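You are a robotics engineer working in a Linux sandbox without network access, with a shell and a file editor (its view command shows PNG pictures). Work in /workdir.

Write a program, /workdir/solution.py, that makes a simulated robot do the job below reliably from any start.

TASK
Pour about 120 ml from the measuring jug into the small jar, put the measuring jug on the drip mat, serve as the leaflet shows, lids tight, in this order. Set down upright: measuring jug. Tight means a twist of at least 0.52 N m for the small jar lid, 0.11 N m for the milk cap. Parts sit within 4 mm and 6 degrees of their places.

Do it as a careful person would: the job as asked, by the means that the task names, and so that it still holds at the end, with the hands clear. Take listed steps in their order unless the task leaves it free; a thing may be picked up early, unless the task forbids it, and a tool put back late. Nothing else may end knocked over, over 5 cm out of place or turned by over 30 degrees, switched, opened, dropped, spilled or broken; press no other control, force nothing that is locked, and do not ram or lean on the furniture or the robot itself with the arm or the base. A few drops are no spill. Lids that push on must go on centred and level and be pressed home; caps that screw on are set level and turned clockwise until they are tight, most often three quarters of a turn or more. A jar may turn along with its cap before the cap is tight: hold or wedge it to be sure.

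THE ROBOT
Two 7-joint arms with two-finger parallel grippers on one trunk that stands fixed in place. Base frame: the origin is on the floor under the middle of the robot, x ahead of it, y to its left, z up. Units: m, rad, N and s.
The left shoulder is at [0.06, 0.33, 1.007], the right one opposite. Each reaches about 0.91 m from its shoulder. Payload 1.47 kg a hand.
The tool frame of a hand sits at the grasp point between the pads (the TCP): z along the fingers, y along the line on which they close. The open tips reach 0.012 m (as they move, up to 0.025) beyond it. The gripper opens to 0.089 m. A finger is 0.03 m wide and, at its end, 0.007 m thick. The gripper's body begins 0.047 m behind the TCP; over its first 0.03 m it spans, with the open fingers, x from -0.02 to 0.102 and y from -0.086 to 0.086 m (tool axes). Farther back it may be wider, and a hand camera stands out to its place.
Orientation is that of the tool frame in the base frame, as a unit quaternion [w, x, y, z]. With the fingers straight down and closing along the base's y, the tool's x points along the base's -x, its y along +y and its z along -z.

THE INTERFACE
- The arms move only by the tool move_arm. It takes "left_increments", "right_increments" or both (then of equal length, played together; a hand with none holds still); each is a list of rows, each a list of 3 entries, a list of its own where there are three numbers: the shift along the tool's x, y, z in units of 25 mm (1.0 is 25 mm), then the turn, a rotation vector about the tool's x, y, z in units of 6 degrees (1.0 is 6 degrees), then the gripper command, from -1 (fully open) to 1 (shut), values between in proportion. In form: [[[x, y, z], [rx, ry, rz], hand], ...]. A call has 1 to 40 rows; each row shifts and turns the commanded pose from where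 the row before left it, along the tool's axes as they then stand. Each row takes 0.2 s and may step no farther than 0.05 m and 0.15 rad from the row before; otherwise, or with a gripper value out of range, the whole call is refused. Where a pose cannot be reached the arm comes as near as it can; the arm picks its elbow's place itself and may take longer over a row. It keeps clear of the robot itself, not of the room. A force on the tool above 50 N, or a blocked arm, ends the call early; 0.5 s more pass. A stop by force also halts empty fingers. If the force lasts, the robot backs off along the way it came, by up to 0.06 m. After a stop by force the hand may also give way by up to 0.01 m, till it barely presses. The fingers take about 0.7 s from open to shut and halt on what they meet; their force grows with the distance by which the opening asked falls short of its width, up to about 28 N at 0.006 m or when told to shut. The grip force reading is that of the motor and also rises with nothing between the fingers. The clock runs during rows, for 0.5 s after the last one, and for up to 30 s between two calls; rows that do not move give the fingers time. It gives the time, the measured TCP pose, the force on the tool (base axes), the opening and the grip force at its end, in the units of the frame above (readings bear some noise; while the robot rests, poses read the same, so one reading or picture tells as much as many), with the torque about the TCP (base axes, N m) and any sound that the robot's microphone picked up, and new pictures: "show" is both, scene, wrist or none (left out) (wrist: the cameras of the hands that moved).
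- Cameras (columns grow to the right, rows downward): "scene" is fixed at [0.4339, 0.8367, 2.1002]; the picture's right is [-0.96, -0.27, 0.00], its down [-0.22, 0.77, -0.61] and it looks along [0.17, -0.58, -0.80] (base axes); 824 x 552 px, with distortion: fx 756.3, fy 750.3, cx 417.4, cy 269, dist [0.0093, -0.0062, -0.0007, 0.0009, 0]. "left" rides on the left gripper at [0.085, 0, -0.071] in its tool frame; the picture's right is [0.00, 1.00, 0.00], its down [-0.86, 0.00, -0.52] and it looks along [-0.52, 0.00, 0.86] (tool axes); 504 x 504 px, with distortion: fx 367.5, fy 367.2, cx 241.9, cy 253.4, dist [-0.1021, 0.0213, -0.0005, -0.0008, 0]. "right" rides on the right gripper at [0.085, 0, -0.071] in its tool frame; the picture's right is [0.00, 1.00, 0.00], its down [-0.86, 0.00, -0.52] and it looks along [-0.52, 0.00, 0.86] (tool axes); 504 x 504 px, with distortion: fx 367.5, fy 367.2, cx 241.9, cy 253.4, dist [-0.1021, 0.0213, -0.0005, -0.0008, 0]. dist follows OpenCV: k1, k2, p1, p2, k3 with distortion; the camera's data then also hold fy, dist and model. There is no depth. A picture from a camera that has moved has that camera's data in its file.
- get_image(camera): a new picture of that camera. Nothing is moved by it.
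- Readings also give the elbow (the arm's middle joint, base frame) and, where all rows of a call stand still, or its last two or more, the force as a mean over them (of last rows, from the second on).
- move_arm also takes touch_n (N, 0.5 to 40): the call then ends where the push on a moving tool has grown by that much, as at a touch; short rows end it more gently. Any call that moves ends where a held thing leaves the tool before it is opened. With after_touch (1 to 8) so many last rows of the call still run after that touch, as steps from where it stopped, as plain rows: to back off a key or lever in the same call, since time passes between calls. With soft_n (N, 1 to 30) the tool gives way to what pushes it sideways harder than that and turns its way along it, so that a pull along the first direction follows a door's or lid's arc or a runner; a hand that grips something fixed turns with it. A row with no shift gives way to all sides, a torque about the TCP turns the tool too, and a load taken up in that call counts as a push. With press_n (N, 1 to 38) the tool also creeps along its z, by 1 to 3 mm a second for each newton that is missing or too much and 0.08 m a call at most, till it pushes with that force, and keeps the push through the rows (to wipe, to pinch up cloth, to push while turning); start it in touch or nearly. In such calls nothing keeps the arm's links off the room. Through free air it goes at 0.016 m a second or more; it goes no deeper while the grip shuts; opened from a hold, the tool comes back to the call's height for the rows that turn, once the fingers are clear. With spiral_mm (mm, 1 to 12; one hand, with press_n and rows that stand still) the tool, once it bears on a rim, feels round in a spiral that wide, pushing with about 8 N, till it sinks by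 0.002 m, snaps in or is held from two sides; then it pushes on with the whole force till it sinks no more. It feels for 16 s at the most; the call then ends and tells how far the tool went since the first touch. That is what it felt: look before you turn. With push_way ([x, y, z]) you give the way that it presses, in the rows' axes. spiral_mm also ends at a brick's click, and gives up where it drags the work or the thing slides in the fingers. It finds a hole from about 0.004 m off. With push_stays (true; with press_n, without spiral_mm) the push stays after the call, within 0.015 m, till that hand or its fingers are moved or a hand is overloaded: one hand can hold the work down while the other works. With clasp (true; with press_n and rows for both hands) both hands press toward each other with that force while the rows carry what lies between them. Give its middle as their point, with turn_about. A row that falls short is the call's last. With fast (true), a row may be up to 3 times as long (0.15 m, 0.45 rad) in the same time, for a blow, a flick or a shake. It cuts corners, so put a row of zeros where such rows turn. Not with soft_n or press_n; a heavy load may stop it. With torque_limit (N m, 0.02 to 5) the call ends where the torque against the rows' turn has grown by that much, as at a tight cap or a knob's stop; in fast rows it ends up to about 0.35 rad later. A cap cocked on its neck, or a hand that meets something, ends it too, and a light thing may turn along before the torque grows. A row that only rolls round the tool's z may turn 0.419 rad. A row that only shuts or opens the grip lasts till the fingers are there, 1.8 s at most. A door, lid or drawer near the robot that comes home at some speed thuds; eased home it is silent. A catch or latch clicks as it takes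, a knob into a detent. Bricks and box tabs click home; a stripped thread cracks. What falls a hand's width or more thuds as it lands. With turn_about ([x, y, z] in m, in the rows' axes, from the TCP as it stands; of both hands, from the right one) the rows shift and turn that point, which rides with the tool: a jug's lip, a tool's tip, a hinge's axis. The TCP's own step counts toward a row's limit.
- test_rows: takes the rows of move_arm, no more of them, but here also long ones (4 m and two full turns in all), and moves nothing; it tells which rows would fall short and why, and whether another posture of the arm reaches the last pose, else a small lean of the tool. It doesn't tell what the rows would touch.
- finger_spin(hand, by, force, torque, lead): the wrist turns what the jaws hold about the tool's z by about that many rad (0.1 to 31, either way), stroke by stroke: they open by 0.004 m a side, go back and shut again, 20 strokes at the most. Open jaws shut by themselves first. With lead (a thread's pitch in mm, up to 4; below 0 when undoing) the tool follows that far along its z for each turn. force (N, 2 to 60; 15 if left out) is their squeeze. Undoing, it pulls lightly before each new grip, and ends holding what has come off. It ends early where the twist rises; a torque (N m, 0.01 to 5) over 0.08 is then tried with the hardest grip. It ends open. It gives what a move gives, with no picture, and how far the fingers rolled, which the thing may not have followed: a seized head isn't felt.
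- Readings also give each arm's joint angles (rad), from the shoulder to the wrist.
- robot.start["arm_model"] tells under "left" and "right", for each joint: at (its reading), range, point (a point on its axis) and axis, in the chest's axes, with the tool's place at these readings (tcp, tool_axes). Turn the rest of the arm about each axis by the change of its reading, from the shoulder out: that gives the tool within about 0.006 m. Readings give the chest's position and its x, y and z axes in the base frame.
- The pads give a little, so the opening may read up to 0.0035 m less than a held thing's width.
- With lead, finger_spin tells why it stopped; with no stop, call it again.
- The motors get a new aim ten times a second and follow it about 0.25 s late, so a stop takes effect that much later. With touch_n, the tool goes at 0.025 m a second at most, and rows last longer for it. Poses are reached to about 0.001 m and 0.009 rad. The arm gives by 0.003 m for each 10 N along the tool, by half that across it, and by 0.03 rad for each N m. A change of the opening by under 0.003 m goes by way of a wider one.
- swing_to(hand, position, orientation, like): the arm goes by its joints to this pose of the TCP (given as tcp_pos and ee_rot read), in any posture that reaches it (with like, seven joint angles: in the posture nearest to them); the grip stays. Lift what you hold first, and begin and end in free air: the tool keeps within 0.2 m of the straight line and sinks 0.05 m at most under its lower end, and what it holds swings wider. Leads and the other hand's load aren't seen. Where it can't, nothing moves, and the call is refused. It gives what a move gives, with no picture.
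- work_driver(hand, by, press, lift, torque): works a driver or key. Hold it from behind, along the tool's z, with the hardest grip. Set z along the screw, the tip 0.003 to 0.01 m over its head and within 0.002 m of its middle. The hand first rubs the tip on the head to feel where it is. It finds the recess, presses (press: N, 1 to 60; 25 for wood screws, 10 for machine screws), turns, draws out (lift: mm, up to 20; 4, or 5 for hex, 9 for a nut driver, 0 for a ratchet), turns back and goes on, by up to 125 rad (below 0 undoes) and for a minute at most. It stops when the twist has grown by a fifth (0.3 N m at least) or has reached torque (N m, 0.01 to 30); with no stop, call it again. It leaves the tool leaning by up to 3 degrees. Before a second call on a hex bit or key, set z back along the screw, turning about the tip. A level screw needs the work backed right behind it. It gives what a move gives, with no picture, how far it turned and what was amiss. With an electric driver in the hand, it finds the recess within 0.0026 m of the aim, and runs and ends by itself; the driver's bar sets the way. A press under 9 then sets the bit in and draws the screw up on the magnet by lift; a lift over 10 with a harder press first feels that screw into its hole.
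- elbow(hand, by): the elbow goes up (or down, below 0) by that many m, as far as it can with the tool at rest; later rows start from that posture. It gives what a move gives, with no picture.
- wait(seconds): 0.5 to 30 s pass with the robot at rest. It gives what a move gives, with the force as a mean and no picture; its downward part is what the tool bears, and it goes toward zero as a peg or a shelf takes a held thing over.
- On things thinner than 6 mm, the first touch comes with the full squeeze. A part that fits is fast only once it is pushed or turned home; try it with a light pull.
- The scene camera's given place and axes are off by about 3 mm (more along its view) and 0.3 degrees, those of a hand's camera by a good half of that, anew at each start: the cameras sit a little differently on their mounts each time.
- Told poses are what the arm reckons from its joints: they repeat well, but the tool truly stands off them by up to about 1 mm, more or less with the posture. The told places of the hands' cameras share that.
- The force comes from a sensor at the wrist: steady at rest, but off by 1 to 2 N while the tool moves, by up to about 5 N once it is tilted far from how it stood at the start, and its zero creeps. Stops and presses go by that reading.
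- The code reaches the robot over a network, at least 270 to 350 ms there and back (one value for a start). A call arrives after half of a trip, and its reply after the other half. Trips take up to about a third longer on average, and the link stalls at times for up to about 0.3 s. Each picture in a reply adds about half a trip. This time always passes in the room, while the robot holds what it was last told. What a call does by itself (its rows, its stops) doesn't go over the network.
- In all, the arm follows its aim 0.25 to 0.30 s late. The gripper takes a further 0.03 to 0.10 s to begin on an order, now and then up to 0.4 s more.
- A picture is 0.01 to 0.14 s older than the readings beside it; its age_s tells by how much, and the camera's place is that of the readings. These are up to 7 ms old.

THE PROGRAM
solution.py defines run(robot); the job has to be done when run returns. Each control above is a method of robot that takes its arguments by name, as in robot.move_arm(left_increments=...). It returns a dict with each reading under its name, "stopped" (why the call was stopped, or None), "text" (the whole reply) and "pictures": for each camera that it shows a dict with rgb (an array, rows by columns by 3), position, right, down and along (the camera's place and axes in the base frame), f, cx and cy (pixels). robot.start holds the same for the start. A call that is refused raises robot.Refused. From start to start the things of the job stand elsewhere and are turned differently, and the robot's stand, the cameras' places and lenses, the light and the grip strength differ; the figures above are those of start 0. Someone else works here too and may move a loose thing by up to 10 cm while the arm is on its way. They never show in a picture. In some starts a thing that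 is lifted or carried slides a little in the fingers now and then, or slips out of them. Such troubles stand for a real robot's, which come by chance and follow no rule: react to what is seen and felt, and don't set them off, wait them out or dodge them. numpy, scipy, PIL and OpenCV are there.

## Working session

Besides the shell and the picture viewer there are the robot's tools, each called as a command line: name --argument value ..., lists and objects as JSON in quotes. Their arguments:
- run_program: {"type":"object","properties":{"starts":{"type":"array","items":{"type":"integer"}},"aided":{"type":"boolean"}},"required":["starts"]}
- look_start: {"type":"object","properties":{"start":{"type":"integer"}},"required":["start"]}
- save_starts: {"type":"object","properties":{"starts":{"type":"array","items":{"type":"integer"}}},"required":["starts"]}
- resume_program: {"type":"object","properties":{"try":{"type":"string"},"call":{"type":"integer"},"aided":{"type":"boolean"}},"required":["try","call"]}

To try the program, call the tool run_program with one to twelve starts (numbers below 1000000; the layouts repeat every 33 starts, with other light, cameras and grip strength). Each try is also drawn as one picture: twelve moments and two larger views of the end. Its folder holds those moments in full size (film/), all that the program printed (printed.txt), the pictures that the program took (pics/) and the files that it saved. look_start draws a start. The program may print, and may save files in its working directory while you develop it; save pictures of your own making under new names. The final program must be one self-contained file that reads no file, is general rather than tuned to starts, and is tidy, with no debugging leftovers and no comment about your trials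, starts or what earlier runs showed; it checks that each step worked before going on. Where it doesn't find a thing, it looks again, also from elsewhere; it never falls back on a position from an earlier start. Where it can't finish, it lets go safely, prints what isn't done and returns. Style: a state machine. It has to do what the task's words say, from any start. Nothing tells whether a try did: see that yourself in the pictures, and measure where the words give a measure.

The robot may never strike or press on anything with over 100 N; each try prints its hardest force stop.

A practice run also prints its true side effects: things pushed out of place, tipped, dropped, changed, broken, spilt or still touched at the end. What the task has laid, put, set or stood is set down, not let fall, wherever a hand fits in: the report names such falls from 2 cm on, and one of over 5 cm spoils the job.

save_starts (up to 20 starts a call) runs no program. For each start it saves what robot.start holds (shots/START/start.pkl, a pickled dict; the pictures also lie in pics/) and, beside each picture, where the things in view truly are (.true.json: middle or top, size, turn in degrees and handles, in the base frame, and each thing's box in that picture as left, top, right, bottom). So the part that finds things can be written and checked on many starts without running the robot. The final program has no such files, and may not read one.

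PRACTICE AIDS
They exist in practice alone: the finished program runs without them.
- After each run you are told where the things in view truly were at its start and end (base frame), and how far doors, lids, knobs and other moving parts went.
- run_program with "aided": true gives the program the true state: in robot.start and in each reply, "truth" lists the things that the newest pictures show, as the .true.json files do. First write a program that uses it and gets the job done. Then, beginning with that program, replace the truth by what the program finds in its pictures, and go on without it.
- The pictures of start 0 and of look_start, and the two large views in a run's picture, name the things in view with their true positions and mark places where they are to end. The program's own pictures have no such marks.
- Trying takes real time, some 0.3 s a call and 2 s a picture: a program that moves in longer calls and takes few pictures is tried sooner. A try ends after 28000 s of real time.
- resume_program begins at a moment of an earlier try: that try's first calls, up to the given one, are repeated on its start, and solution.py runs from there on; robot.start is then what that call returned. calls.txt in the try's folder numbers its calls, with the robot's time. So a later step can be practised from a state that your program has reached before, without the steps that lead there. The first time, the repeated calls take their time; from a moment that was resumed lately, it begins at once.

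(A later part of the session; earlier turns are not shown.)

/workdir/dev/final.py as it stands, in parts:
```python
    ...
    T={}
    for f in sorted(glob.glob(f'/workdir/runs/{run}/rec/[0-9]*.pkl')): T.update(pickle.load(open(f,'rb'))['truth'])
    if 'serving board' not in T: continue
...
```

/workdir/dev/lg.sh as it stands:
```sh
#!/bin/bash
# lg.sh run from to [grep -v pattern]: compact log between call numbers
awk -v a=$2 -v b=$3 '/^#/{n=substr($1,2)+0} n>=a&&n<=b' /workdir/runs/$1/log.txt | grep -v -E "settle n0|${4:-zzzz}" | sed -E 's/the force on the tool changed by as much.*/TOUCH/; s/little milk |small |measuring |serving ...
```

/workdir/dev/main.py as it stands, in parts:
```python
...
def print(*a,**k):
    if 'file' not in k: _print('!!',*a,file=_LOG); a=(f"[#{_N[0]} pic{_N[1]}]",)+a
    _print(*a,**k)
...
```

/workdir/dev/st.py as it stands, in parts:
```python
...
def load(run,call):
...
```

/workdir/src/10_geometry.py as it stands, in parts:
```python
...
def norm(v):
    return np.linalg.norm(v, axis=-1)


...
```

```bash
cd /workdir && cat > dev/moved.py <<'E'
# when did things truly move? usage: moved.py run [name filter]
import sys,glob,pickle,numpy as np
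for run in sys.argv[1].split(','):
    last={}; print(run)
    for f in sorted(glob.glob(f'/workdir/runs/{run}/rec/[0-9]*.pkl')):
        r=pickle.load(open(f,'rb'))
        for n,t in r['truth'].items():
            if n in last and (np.linalg.norm(np.subtract(t['centre'],last[n][0]['centre']))>.003): print('  pic',last[n][1],'->',f[-7:-4],n,last[n][0]['centre'],t['centre'],'yaw',t.get('yaw'),'tilt',t.get('tilt'))
            if 'centre' in t: last[n]=(t,f[-7:-4])
E
python dev/moved.py 027_start260,027_start266,027_start279 | cut -c1-150
```

```text
027_start260
  pic 012 -> 013 steel straw [0.53, -0.094, 0.988] [0.627, -0.084, 1.006] yaw -120.0 tilt 0
  pic 063 -> 064 wooden stirrer [0.53, -0.134, 0.983] [0.542, -0.245, 0.983] yaw -77.0 tilt 6
  pic 063 -> 064 order tag [0.53, -0.012, 0.931] [0.538, -0.116, 0.931] yaw -88.0 tilt 0
  pic 063 -> 064 milk cap [0.555, 0.273, 0.915] [0.555, 0.17, 0.915] yaw 83.0 tilt 0
  pic 063 -> 064 garnish holder [0.53, 0.07, 0.915] [0.536, -0.034, 0.915] yaw -88.0 tilt 0
  pic 071 -> 072 steel straw [0.627, -0.084, 1.006] [0.719, -0.032, 0.932] yaw -27.0 tilt 90
  pic 082 -> 083 wooden stirrer [0.543, -0.244, 0.983] [0.508, -0.239, 0.983] yaw -81.0 tilt 6
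  pic 082 -> 083 order tag [0.538, -0.116, 0.931] [0.516, -0.117, 0.931] yaw -92.0 tilt 7
  pic 082 -> 083 milk cap [0.555, 0.17, 0.915] [0.553, 0.167, 0.915] yaw 79.0 tilt 0
  pic 082 -> 083 garnish holder [0.536, -0.034, 0.915] [0.522, -0.036, 0.915] yaw -92.0 tilt 0
  pic 097 -> 098 wooden stirrer [0.508, -0.239, 0.983] [0.514, -0.234, 0.983] yaw -81.0 tilt 5
  pic 109 -> 110 wooden stirrer [0.513, -0.234, 0.983] [0.133, -0.231, 0.744] yaw -101.0 tilt 90
  pic 109 -> 110 order tag [0.516, -0.117, 0.931] [0.461, -0.106, 0.907] yaw -42.0 tilt 90
  pic 109 -> 110 milk cap [0.553, 0.167, 0.915] [0.739, -0.23, 0.917] yaw 135.0 tilt 90
  pic 109 -> 110 garnish holder [0.522, -0.036, 0.915] [0.524, -0.054, 0.915] yaw -88.0 tilt 0
027_start266
  pic 012 -> 013 steel straw [0.48, -0.094, 0.988] [0.526, -0.091, 0.98] yaw -89.0 tilt 0
  pic 075 -> 076 little milk bottle [0.508, 0.128, 0.945] [0.509, 0.095, 0.945] yaw 75.0 tilt 0
  pic 075 -> 076 wooden stirrer [0.48, -0.134, 0.983] [0.484, -0.184, 0.983] yaw -86.0 tilt 5
  pic 075 -> 076 order tag [0.48, -0.012, 0.931] [0.482, -0.055, 0.931] yaw -89.0 tilt 0
  pic 075 -> 076 garnish holder [0.48, 0.07, 0.915] [0.481, 0.026, 0.915] yaw -89.0 tilt 0
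  pic 096 -> 097 steel straw [0.526, -0.091, 0.98] [0.527, -0.177, 0.906] yaw -1.0 tilt 90
027_start279
  pic 012 -> 013 small jar [0.446, -0.304, 0.951] [0.36, 0.033, 1.0] yaw -150.0 tilt 0
  pic 012 -> 013 small jar lid [0.454, -0.317, 0.998] [0.374, 0.041, 1.047] yaw -150.0 tilt 0
  pic 013 -> 014 small jar [0.36, 0.033, 1.0] [0.363, 0.032, 0.951] yaw -150.0 tilt 0
  pic 013 -> 014 small jar lid [0.374, 0.041, 1.047] [0.377, 0.04, 0.998] yaw -150.0 tilt 0
  pic 016 -> 017 small jar lid [0.377, 0.039, 0.998] [0.377, 0.039, 1.058] yaw 83.0 tilt 1
  pic 017 -> 018 small jar lid [0.377, 0.039, 1.058] [0.404, -0.092, 0.915] yaw 68.0 tilt 15
  pic 020 -> 021 order tag [0.498, 0.073, 0.931] [0.538, 0.078, 0.923] yaw -92.0 tilt 0
  pic 035 -> 036 drip mat [0.569, -0.139, 0.903] [0.59, -0.198, 0.903] yaw -156.0 tilt 0
  pic 035 -> 036 steel straw [0.497, -0.009, 0.988] [0.5, -0.111, 0.988] yaw -109.0 tilt 5
  pic 035 -> 036 wooden stirrer [0.497, -0.049, 0.983] [0.503, -0.152, 0.983] yaw -87.0 tilt 5
  pic 035 -> 036 garnish holder [0.499, 0.155, 0.915] [0.499, 0.057, 0.915] yaw -89.0 tilt 0
  pic 035 -> 037 waffle heat dial [0.632, -0.219, 0.964] [0.629, -0.227, 0.964] yaw None tilt None
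  pic 029 -> 039 waffle iron lid [0.811, -0.318, 1.127] [0.81, -0.322, 1.127] yaw None tilt None
  pic 027 -> 039 waffle iron [0.841, -0.318, 1.04] [0.84, -0.322, 1.04] yaw -89.0 tilt 0
  pic 056 -> 057 drip mat [0.59, -0.198, 0.903] [0.605, -0.229, 0.903] yaw -139.0 tilt 0
  pic 056 -> 057 steel straw [0.5, -0.111, 0.988] [0.512, -0.152, 0.988] yaw -117.0 tilt 0
  pic 056 -> 057 wooden stirrer [0.503, -0.152, 0.983] [0.505, -0.193, 0.983] yaw -93.0 tilt 5
  pic 056 -> 057 order tag [0.538, 0.078, 0.923] [0.554, 0.045, 0.925] yaw 89.0 tilt 90
  pic 056 -> 057 garnish holder [0.499, 0.057, 0.915] [0.517, 0.011, 0.915] yaw -92.0 tilt 0
  pic 057 -> 058 wooden stirrer [0.505, -0.193, 0.983] [0.516, -0.195, 0.983] yaw -90.0 tilt 5
```

```bash
cd /workdir && f(){ dev/lg.sh $1 0 999 | awk "/P$2[lr]/,/P$3[lr]/" | sed 's/| TRACK \(board\|jug\|drip\|closed\|bottle\|cap\|vial\|cork\|pump\|jar\)[^|]*//g' | cut -c1-520; echo; }; f 027_start260 54 64 | grep "P[0-9]*[lr]\|!!"; f 027_start279 33 36; f 027_start266 74 76
```

```text
#221 515.6 l travel/<genexpr>/swing n0 [.3914,.2176,1.0974] [-.5,-.3,-2.6] [.24,-.31,-.01] .0888 .0 y29.3 | P54l
#226 525.1 r travel/glide/move n5 [.7196,-.1567,1.1283] [-.3,.3,.4] [-.06,.01,-.05] .0888 .0 y45.1 | P55r
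#229 531.9 r travel/<genexpr>/swing n0 [.4627,-.1602,1.1357] [.2,-.4,.5] [.04,.05,-.01] .0888 .0 y-120.0 | P56r
#232 535.8 r travel/<genexpr>/swing n0 [.3645,-.3403,1.1022] [.0,.0,.3] [.0,.04,-.01] .0888 .0 y180.0 | P57r | FIND straw 6p q0.54 h1 [.492 -.054 .906] err(-135.2,109.6,-99.9) lean90.0/0 cpu4.5
#235 548.8 r travel/<genexpr>/swing n0 [.6044,-.1832,1.0674] [-.5,.6,.6] [-.06,.04,-.11] .0888 .0 y45.9 | P58r | FIND straw 4p q0.47 h1 [.73 -.038 .906] err(103.5,126.0,-100.0) lean90.0/0 cpu3.5
#239 560.4 r travel/<genexpr>/swing n0 [.6632,.0032,1.0389] [.0,.0,.5] [-.01,.02,-.01] .0888 .0 y-149.8 | P59r | FIND straw 4p q0.48 h1 [.731 -.039 .906] err(104.7,124.8,-99.9) lean90.0/0 cpu3.5
#244 575.0 l travel/<genexpr>/swing n0 [.6981,.1664,.9886] [-2.9,2.8,.2] [-.1,-.04,.29] .0888 .0 y-75.7 | P60l | FIND straw 4p q0.50 h1 [.528 -.134 .907] err(-98.9,-50.4,-18.5) lean0.2/0 cpu4.1
!! seat_straw: the straw is in doubt: it was not found
#248 584.8 l travel/<genexpr>/swing n0 [.4851,.0269,1.1853] [-1.9,2.5,.5] [-.13,-.05,.14] .0888 .0 y-74.4 | P61l | FIND straw 1p q0.56 h1 [.553 .01 .914] err(-73.7,14.0,-92.0) lean90.0/0 cpu1.8
#251 591.8 l travel/<genexpr>/swing n0 [.4539,-.0964,1.0286] [.2,-.4,-.5] [.09,.02,.01] .0888 .0 y-165.0 | P62l | FIND straw 2p q0.50 h1 [.574 -.234 .906] err(-54.6,-69.6,-99.8) lean90.0/0 cpu4.2
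#258 609.8 r travel/glide/move n3 [.5381,-.0266,.989] [.1,-.5,.7] [.12,.03,-.01] .0888 .1 y-76.3 | P63r | FIND straw 3p q0.47 h1 [.554 -.071 .914] err(-72.7,-67.0,-91.7) lean90.0/0 cpu7.3
#264 631.6 l travel/glide/move n10 [.6942,.1101,1.128] [-.5,.7,-1.1] [-.05,-.12,-.1] .0888 .0 y-.6 | P64l
#175 358.5 l travel/<genexpr>/swing n0 [.4645,.2226,1.1257] [-.3,-.4,-.5] [-.04,-.05,.08] .0889 .0 y-60.1 | P33l | FIND order tag 1p q0.51 h1 [.524 .094 .928] err(9.2,15.6,5.5) yaw-178.6 lean90.0/0 cpu1.1
#178 364.3 l travel/<genexpr>/swing n0 [.4972,.0801,1.0345] [.0,-.1,.2] [.0,.02,.01] .0889 .0 y-165.1 | P34l | FIND order tag 2p q0.64 h1 [.531 .079 .903] err(16.3,.5,-20.4) yaw-178.8 lean90.0/0 cpu1.6
#181 370.3 l travel/glide/move n3 [.468,.0961,1.0652] [.3,.0,.2] [.0,.08,.01] .0889 .1 y-165.0 
#182 373.8 l travel/<genexpr>/swing n0 [.1999,.62,1.22] [.1,-.2,.4] [.03,.04,.02] .0889 .2 y50.2 
#183 376.3 r travel/<genexpr>/swing n0 [.2579,-.4165,1.2907] [-.4,.4,-.5] [-.06,-.06,.01] .0889 .0 y4.2 
#184 378.7 r travel/<genexpr>/swing n0 [.4712,.0711,1.071] [-.2,.4,-.5] [-.06,-.04,-.01] .0889 .0 y134.9 
#185 381.4 r travel/glide/move n5 [.5174,.115,1.0102] [-.1,.5,-.5] [-.08,-.03,-.01] .0889 .2 y134.8 | P35r | FIND order tag 3p q0.50 h1 [.551 .078 .928] err(-9.7,.9,5.3) yaw0.4 lean90.0/0 cpu3.6
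#188 388.5 r travel/glide/move n3 [.5185,.0729,1.0275] [-.4,.4,-.6] [-.08,-.05,-.01] .0889 .0 y134.8 
#189 390.7 r travel/<genexpr>/swing n0 [.3461,-.496,1.2156] [-.9,.1,-.6] [-.03,-.09,.01] .0889 .1 y1.3 
#190 393.1 r travel/<genexpr>/swing n0 [.201,-.6202,1.2198] [-.3,.3,-.6] [-.05,-.05,.0] .0889 .1 y-49.9 
#191 397.5 l travel/<genexpr>/swing n0 [.6097,.1682,1.102] [.5,.0,-.4] [.0,.08,.01] .0889 .0 y-164.9 | P36l

#300 709.9 r travel/glide/move n3 [.5208,-.2215,1.0426] [-.9,.5,.8] [-.11,-.1,-.02] .0888 .1 y-119.7 | P74r | FIND straw 2p q0.39 h1 [.67 -.135 .91] err(64.1,-44.3,-70.2) lean90.0/0 cpu3.5
#303 716.8 r travel/glide/move n3 [.4884,-.2297,1.0722] [-1.0,.3,.5] [-.08,-.11,-.01] .0888 .2 y-119.9 
#304 719.4 r travel/<genexpr>/swing n0 [.3708,-.1362,1.1219] [-1.8,-.9,.6] [.06,.02,.26] .0888 .1 y-29.5 
#305 722.3 r travel/glide/move n10 [.4776,-.0698,.9914] [-1.6,-.9,.8] [.06,.06,.26] .0888 .2 y-30.5 | P75r | FIND straw 3p q0.58 h1 [.502 -.142 .914] err(-24.3,28.8,-66.0) lean90.0/0 cpu5.0
#308 731.0 r travel/glide/move n5 [.4239,-.1034,1.0556] [-1.8,-1.0,.5] [.04,.01,.27] .0888 .1 y-30.6 
#309 734.6 r travel/<genexpr>/swing n0 [.1999,-.6198,1.2205] [-1.0,-.1,.3] [-.01,-.12,.02] .0888 .1 y-49.9 
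#310 738.1 l travel/<genexpr>/swing n0 [.6243,.1537,1.1523] [.2,.1,-.2] [.0,.05,.0] .0888 .0 y-150.3 
#311 740.3 l travel/glide/move n7 [.6255,.0295,1.1031] [.4,.1,-.1] [.0,.07,.01] .0888 .0 y-149.7 | P76l
```

```bash
cd /workdir && ls && wc -l src/*
```

```text
__pycache__
dev
pics
runs
shots
solution.py
src
start0
tmp
(18:45) fixed: track handle +-15, low-view gain, wind (THREADS), locate agreeing, in_hand broad search, inspect state, cork: reply['heard']=='snap' at 4 N (Arm.sounds). mock fails left: 1 (no room), 3,21,24,30 (jug staging). run 013 next.
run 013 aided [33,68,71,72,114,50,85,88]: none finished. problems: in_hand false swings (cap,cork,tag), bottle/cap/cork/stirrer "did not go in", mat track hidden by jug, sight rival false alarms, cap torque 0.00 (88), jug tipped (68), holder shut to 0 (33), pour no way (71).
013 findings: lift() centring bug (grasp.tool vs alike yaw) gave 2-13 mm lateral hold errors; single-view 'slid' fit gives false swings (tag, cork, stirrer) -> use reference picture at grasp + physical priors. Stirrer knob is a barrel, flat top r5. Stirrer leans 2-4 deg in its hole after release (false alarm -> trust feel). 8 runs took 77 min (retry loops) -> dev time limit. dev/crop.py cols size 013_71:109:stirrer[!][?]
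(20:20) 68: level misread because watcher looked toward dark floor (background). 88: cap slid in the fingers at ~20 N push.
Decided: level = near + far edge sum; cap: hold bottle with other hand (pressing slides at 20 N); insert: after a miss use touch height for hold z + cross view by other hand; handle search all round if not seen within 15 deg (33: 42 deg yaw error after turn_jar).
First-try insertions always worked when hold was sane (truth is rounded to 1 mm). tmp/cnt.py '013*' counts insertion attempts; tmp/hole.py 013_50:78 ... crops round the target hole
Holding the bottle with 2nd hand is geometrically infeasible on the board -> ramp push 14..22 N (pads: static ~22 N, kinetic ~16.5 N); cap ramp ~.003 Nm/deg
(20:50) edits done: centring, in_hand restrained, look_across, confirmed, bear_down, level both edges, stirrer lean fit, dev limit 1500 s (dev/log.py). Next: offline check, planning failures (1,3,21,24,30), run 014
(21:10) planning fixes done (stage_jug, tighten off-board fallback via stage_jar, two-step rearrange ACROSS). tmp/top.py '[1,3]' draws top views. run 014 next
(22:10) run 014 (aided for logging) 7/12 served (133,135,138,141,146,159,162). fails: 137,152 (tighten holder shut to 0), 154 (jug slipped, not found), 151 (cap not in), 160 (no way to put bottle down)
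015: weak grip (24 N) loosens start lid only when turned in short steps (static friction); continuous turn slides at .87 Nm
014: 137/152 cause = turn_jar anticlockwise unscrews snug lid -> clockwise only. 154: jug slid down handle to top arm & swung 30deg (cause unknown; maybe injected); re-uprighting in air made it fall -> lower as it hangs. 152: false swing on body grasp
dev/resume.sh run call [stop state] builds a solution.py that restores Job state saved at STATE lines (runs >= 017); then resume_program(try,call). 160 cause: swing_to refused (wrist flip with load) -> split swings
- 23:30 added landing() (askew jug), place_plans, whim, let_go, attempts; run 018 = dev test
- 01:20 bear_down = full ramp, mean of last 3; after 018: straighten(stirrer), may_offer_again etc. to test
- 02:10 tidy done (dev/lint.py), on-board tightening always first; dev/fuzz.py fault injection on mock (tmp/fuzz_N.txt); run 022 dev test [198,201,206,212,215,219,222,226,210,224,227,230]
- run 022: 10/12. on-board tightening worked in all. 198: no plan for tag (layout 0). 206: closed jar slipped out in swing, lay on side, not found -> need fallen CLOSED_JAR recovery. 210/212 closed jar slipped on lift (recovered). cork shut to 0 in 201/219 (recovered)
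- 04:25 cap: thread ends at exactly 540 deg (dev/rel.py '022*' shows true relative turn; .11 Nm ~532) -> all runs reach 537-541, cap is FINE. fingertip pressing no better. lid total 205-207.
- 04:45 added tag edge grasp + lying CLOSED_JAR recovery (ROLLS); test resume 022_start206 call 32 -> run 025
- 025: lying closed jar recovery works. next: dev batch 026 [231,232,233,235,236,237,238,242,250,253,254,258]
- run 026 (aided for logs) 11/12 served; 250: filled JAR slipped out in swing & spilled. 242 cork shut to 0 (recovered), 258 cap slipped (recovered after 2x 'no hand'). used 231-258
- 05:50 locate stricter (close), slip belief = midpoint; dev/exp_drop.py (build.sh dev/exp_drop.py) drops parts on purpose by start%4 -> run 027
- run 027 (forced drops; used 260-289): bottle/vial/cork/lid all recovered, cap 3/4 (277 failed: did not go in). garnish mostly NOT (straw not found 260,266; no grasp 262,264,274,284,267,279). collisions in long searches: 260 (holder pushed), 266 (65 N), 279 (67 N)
    16 src/00_head.py
   152 src/10_geometry.py
   144 src/20_model.py
   321 src/30_motion.py
   225 src/35_things.py
   160 src/38_looks.py
   269 src/40_vision.py
   297 src/42_eyes.py
   626 src/45_skills.py
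   518 src/50_job.py
  2728 total
```

```bash
cd /workdir && cat src/30_motion.py
```

```text
# ------------------------------------------------------------------------------------------------- motion

class Setback(Exception):
    """A step did not work out; the state machine looks again and has another go."""


class Plan:
    """One of several offered strokes, with the postures along it and its cost."""

    def __init__(self, arm, index, stroke, trail, cost):
        self.arm, self.index, self.stroke, self.cost = arm, index, stroke, cost
        self.trail, self.first, self.last = trail, trail[0], trail[-1]

    def space(self, hand, *more):
        """Centres and radii of balls that cover the room that the arm takes up in this stroke and in more postures."""
        postures = np.vstack([self.trail[np.linspace(0, len(self.trail) - 1, 5).astype(int)], *more])
        centres, radii = self.arm.outline(postures, hand)
        return centres.reshape(-1, 3), np.tile(radii, len(centres))


class Arm:
    """Plans and makes the moves of one arm so that it stays clear of the room and of the other arm.

    held is the thing in the hand, hold its pose in the tool frame, grasp the way it was taken, and attempts how often
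    it has been offered to its place. While the hand is at close quarters with something, way_out is the shift
    that gets it clear. whim blurs the costs of plans, so that a step that keeps failing is tried in other ways.
    """

    def __init__(self, robot, name, readings):
        self.robot, self.name, self.readings = robot, name, readings
        self.model = ArmModel(robot.start["arm_model"][name], robot.start["chest position"][2] * Z)
        self.other = None
        self.opening, self.settled, self.stride = OPEN, True, np.zeros(3)
        self.held = self.hold = self.grasp = self.way_out = None
        self.attempts, self.sounds = 0, ""
        self.random, self.whim = np.random.default_rng(0), 0.0

    def reading(self, what):
        return np.array(self.readings[f"{self.name}_{what}"], float)

    @property
    def posture(self):
        return self.reading("joint angles")

    @property
    def width(self):
        return float(self.reading("width"))

    @property
    def pose(self):
        pose = frame(self.reading("tcp_pos"))
        pose[:3, :3] = Rotation.from_quat(np.roll(self.reading("ee_rot"), -1)).as_matrix()
        return pose

    def hand(self):
        """Balls round the gripper as it is now and round what it holds."""
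        balls = hand_balls([self.width])
        return np.concatenate([balls, self.held.balls(self.hold)]) if self.held else balls

    def outline(self, posture=None, hand=None):
        """Centres and radii of all balls round this arm."""
        hand = self.hand() if hand is None else hand
        centres = self.model.centres(self.posture if posture is None else posture, hand)
        return centres, np.concatenate([self.model.balls, hand])[:, 3]

    # Planning

    def gaps(self, postures, hand, blocks, other=None, margin=0.0):
        """Free distance of every ball in each posture from the room, the other arm and the arm itself."""
        centres, radii = self.outline(postures, hand)
        gaps = distance_to(blocks, centres) - radii
        other = self.other.outline() if other is None else other
        gaps = np.minimum(gaps, distance_to_balls(*other, centres) - radii - BODY_MARGIN)
        gaps -= margin * np.minimum(norm(centres - self.model.shoulder) / 0.4, 1)
        links = np.concatenate([self.model.links, np.full(len(hand), TOOL)])
        for outer, inner in ((links >= 5, links <= 2), (links == TOOL, (links == 3) | (links == 4))):
            outer = outer & (radii > 0.012)
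            between = norm(centres[..., outer, None, :] - centres[..., None, inner, :]) - radii[inner]
            gaps[..., outer] = np.minimum(gaps[..., outer], between.min(-1) - radii[outer] + ARM_MARGIN)
        return gaps

    @staticmethod
    def crowding(gaps, balls):
        """Cost of being near to things; infinite on contact."""
        cost = np.sqrt(np.exp(-2 * np.maximum(gaps, 0) / balls[:, 4]).sum(-1))
        return np.where(gaps.min(-1) > 0, 3 * cost, np.inf)

    def effort(self, postures, hand, blocks, other=None):
        balls = np.concatenate([self.model.balls, hand])
        return self.model.strain(postures) + self.crowding(self.gaps(postures, hand, blocks, other), balls)

    def rate(self, strokes, hand, blocks, costs=0.0, other=None, near=None, breadth=60):
        """Plans for those of the strokes (lists of key poses) that the arm can make, the best first."""
        strokes = np.array(strokes)
        if not len(strokes):
            return []
        near = self.posture if near is None else near
        paths = densify(strokes)
        costs = self.random.uniform(-self.whim, self.whim, len(strokes)) + costs
        other = self.other.outline() if other is None else other
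        palm = hand[:len(PALM_BALLS)]
        first_guess = costs + np.maximum(
            self.crowding(distance_to(blocks, apply(paths, hand[:, :3])) - hand[:, 3], hand),
            self.crowding(distance_to_balls(*other, apply(paths, palm[:, :3])) - palm[:, 3] - BODY_MARGIN, palm)).max(1)
        free = np.flatnonzero(np.isfinite(first_guess))
        postures, owner = self.model.solve(strokes[free, -1])
        owner = free[owner]
        score = first_guess[owner] + self.model.strain(postures) + 0.15 * norm(postures - near)
        postures, owner = self.shortlist(postures, owner, score, breadth, 30)
        score = costs[owner] + self.effort(postures, hand, blocks, other) + 0.15 * norm(postures - near)
        postures, owner = self.shortlist(postures, owner, score, breadth, 4)
        if not len(owner):
            return []
        trails = self.model.track(postures, paths[owner, ::-1])[:, ::-1]
        whole = np.isfinite(self.model.strain(trails)).all(1)
        trails, owner = trails[whole], owner[whole]
        score = costs[owner] + self.effort(trails, hand, blocks, other).max(1) + 0.15 * norm(trails[:, 0] - near)
        plans = {}
        for i in np.argsort(score):
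            if np.isfinite(score[i]) and owner[i] not in plans:
                plans[owner[i]] = Plan(self, owner[i], strokes[owner[i]], trails[i], score[i])
        return list(plans.values())

    @staticmethod
    def shortlist(postures, owner, score, owners, each):
        """The best few clearly different postures of each of the best owners."""
        order = np.argsort(score)
        order = order[np.isfinite(score[order])]
        cells = np.column_stack([owner[order], np.round(postures[order][:, [0, 2, 4]] / 0.45)])
        order = order[np.sort(np.unique(cells, axis=0, return_index=True)[1])]
        best = list(dict.fromkeys(owner[order]))[:owners]
        keep = np.array([i for number in best for i in order[owner[order] == number][:each]], int)
        return postures[keep], owner[keep]

    def swingable(self, starts, ends, upright):
        """Whether straight joint moves keep the tool near its straight way, and the load upright."""
        tools = self.model.tool(np.linspace(starts, ends, 7))
        places = origin(tools)
        straying = norm(places - np.linspace(places[0], places[-1], 7)).max(0)
        sinking = np.minimum(places[0, :, 2], places[-1, :, 2]) - places[..., 2].min(0)
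        axis, limit = upright or (Z, 180)
        return (straying < 0.15) & (sinking < 0.035) & ((tools[..., 2, :3] @ axis).min(0) >= np.cos(np.radians(limit)))

    def swing_cost(self, start, end, hand, blocks, floor):
        """Cost of a straight joint move; infinite if it is not clear."""
        span = abs(end - start).max()
        shares = np.linspace(0, 1, int(np.clip(span / 0.05, 7, 50)))[:, None]
        margin = SWING_MARGIN * min(span / 0.6, 1) * np.sqrt(4 * shares * (1 - shares))
        gaps = self.gaps(start + shares * (end - start), hand, blocks, margin=margin) - floor
        return 1 + span + self.crowding(gaps, np.concatenate([self.model.balls, hand])).max()

    def exits(self, posture, hand, blocks, floor):
        """The postures that straight moves of the tool lead to out of close quarters, and what these moves cost."""
        tool, lengths = self.model.tool(posture), np.arange(1, 13) * 0.015
        home, aside = unit(self.model.shoulder - origin(tool)), self.model.side * Y
        ways = unit(np.array([Z, -tool[:3, 2], Z + home, 0.4 * Z + aside]))
        paths = np.array([[shifted(tool, length * way) for length in lengths] for way in ways])
        trails = self.model.track(np.tile(posture, (len(ways), 1)), paths)
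        strides = abs(np.diff(trails, axis=1, prepend=np.tile(posture, (len(ways), 1, 1)))).max(2)
        sound = np.isfinite(self.model.strain(trails)) & (strides < 0.17)
        crowding = np.full(sound.shape, np.inf)
        gaps = self.gaps(np.vstack([posture, trails[sound]]), hand, blocks) - floor
        here, *crowding[sound] = self.crowding(gaps, np.concatenate([self.model.balls, hand]))
        costs = (0.6 + 5 * lengths + np.maximum.accumulate(np.maximum(crowding - here, 0), 1))[:, 2::3]
        return np.vstack([posture, trails[:, 2::3][np.isfinite(costs)]]), np.append(0.01, costs[np.isfinite(costs)])

    def route(self, goal, blocks, upright, count):
        """Postures to swing through, from an exit of this posture to an exit of the goal; or None.

        upright is an axis of the tool and how far it may lean. Of the swings between count stopovers, only
        those on the most promising way are checked, until a way turns out clear.
        """
        start, hand = self.posture, self.hand()
        floor = np.minimum(self.gaps(np.array([start, goal]), hand, blocks).min(0) - 0.002, 0)
        (first, out), (last, home) = (self.exits(end, hand, blocks, floor) for end in (start, goal))
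        stops = self.stopovers(start, goal, count, upright is None)
        nodes = np.concatenate([first, stops[self.effort(np.vstack([start, stops]), hand, blocks)[1:] < 4], last])
        i, j = np.triu_indices(len(nodes), 1)
        costs = np.full((len(nodes) + 2,) * 2, np.inf)
        costs[i, j] = costs[j, i] = np.where(self.swingable(nodes[i], nodes[j], upright),
                                             1.8 + abs(nodes[i] - nodes[j]).max(1), np.inf)
        costs[-2, :len(first)], costs[-2 - len(last):-2, -1] = out, home
        checked, failures, clear = np.zeros(costs.shape, bool), np.zeros(len(costs)), []
        while checked.sum() < 3 * count and len(clear) < 8:
            doubts = 0.5 * np.sqrt(np.outer(failures, failures)) + 0.1 * np.add.outer(failures, failures)
            totals, previous = dijkstra(costs + doubts * ~checked, indices=len(nodes), return_predecessors=True)
            if totals[-1] >= min((cost for cost, _ in clear), default=np.inf) - 0.01:
                break
            way = [len(nodes) + 1]
            while way[0] != len(nodes):
                way.insert(0, previous[way[0]])
            for a, b in zip(way[1:], way[2:-1]):
                if not checked[a, b]:
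                    cost = self.swing_cost(nodes[a], nodes[b], hand, blocks, floor)
                    failures[[a, b]] += cost > costs[a, b] + 0.5
                    costs[a, b], checked[a, b] = cost, True
            if np.isfinite(costs[way[:-1], way[1:]].sum()):
                clear.append((costs[way[:-1], way[1:]].sum(), way[1:-1]))
        return nodes[min(clear)[1]] if clear else None

    def stopovers(self, start, goal, count, may_tip):
        """Postures that hold the tool somewhere above the way between two postures."""
        a, b = self.model.tool(np.array([start, goal]))
        shares = np.clip(self.random.uniform(-0.15, 1.15, count), 0, 1)
        between = start + shares[:, None] * (goal - start)
        poses = np.array([blend(a, b, share) for share in shares])
        swung = self.model.tool(between)
        for i, pose in enumerate(poses):
            turn = swung[i, :3, :3] @ pose[:3, :3].T
            if not may_tip:
                turn = spin(Z * np.arctan2(turn[1, 0] - turn[0, 1], turn[0, 0] + turn[1, 1]))
            pose[:3, :3] = turn @ pose[:3, :3]
        poses = shifted(poses, self.random.uniform([-0.15, -0.15, 0.02], [0.08, 0.15, 0.28], (count, 3)))
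        postures, owner = self.model.solve(poses)
        return self.shortlist(postures, owner, norm(postures - between[owner]), count, 1)[0]

    # Moving

    def call(self, control, **arguments):
        before = self.pose
        reply = getattr(self.robot, control)(**arguments)
        self.readings.update(reply)
        self.sounds += str(reply.get("heard", ""))
        self.stride = origin(self.pose) - origin(before)
        self.settled = norm(self.stride) < 0.0015 and norm(turn_between(before, self.pose)) < 0.01
        return reply

    def settle(self):
        """Lets the arm come to rest after a move."""
        if not self.settled:
            self.call("wait", seconds=0.5)

    def travel(self, goal, blocks, upright=None):
        """Swings to a posture; tells whether there was a way."""
        if abs(goal - self.posture).max() < 0.02:
            return True
        routes = (self.route(goal, blocks, upright, count) for count in (30, 100))
        stops = next((route for route in routes if route is not None), None)
        if stops is None:
            return False
        self.glide(stops[0])
        if not all(self.swing(posture) for posture in stops[1:]):
            return False
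        self.glide(goal)
        return True

    def swing(self, posture, splits=2):
        """Makes a straight joint move, in parts if it is refused as a whole; tells whether it was made."""
        pose = self.model.tool(posture)
        quaternion = np.roll(Rotation.from_matrix(pose[:3, :3]).as_quat(), 1)
        try:
            reply = self.call("swing_to", hand=self.name, position=origin(pose).tolist(),
                              orientation=quaternion.tolist(), like=posture.tolist())
        except self.robot.Refused:
            return splits > 0 and all(self.swing(stop, splits - 1) for stop in ((self.posture + posture) / 2, posture))
        if reply["stopped"]:
            raise Setback(f"the {self.name} arm was stopped on its way: {reply['stopped']}")
        return True

    def glide(self, posture):
        """Moves the tool straight to where a posture has it."""
        if apart(self.model.tool(posture), self.pose) > 0.012:
            self.move(self.model.tool(posture))

    def command(self):
        return float(np.clip(1 - 2 * self.opening / OPEN, -1, 1))

    def play(self, rows, **options):
        """Plays rows; returns the last reply."""
        for first in range(0, len(rows), 40):
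            reply = self.call("move_arm", **{f"{self.name}_increments": rows[first:first + 40]}, **options)
            if reply["stopped"]:
                break
        return reply

    def rows_through(self, poses, step, turn):
        rows, at = [], self.pose
        for pose in poses:
            count = steps_between(at, pose, step, turn)
            shift, twist = (origin(pose) - origin(at)) / count, turn_between(at, pose) / count
            for i in range(count):
                axes = at[:3, :3] @ spin(twist * i)
                rows.append([(shift @ axes / 0.025).tolist(), (np.degrees(twist) / 6).tolist(), self.command()])
            at = pose
        return rows

    def probe(self, *poses, step=0.02, turn=0.12, **options):
        """Moves the tool in straight lines through poses; the move may be stopped on the way."""
        return self.play(self.rows_through(poses, step, turn), **options)

    def move(self, *poses, **options):
        """A straight move that has to run to its end."""
        reply = self.probe(*poses, **options)
        if reply["stopped"]:
            raise Setback(f"the {self.name} hand was stopped: {reply['stopped']}")
        return reply

    def stay(self, rows=1, **options):
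        return self.play([[[0, 0, 0], [0, 0, 0], self.command()]] * rows, **options)

    def grip(self, opening):
        if opening != self.opening:
            self.opening = opening
            self.stay()

    def take(self, thing, grasp):
        """Notes that the fingers have shut on a thing, which centres it between them."""
        self.held, self.hold, self.grasp, self.attempts = thing, inverse(self.pose) @ thing.pose, grasp, 0
        self.hold[1, 3] -= apply(self.hold, grasp.point)[1]
        thing.pose = thing.base = None

    def withdraw(self):
        if self.way_out is not None:
            way_out, self.way_out = self.way_out, None
            self.move(shifted(self.pose, way_out), step=0.01)

    def check_grip(self):
        if self.held and self.width < max(self.grasp.width - 0.008, self.grasp.width / 2):
            raise Setback(f"the {self.held.name} slipped out of the fingers")
```

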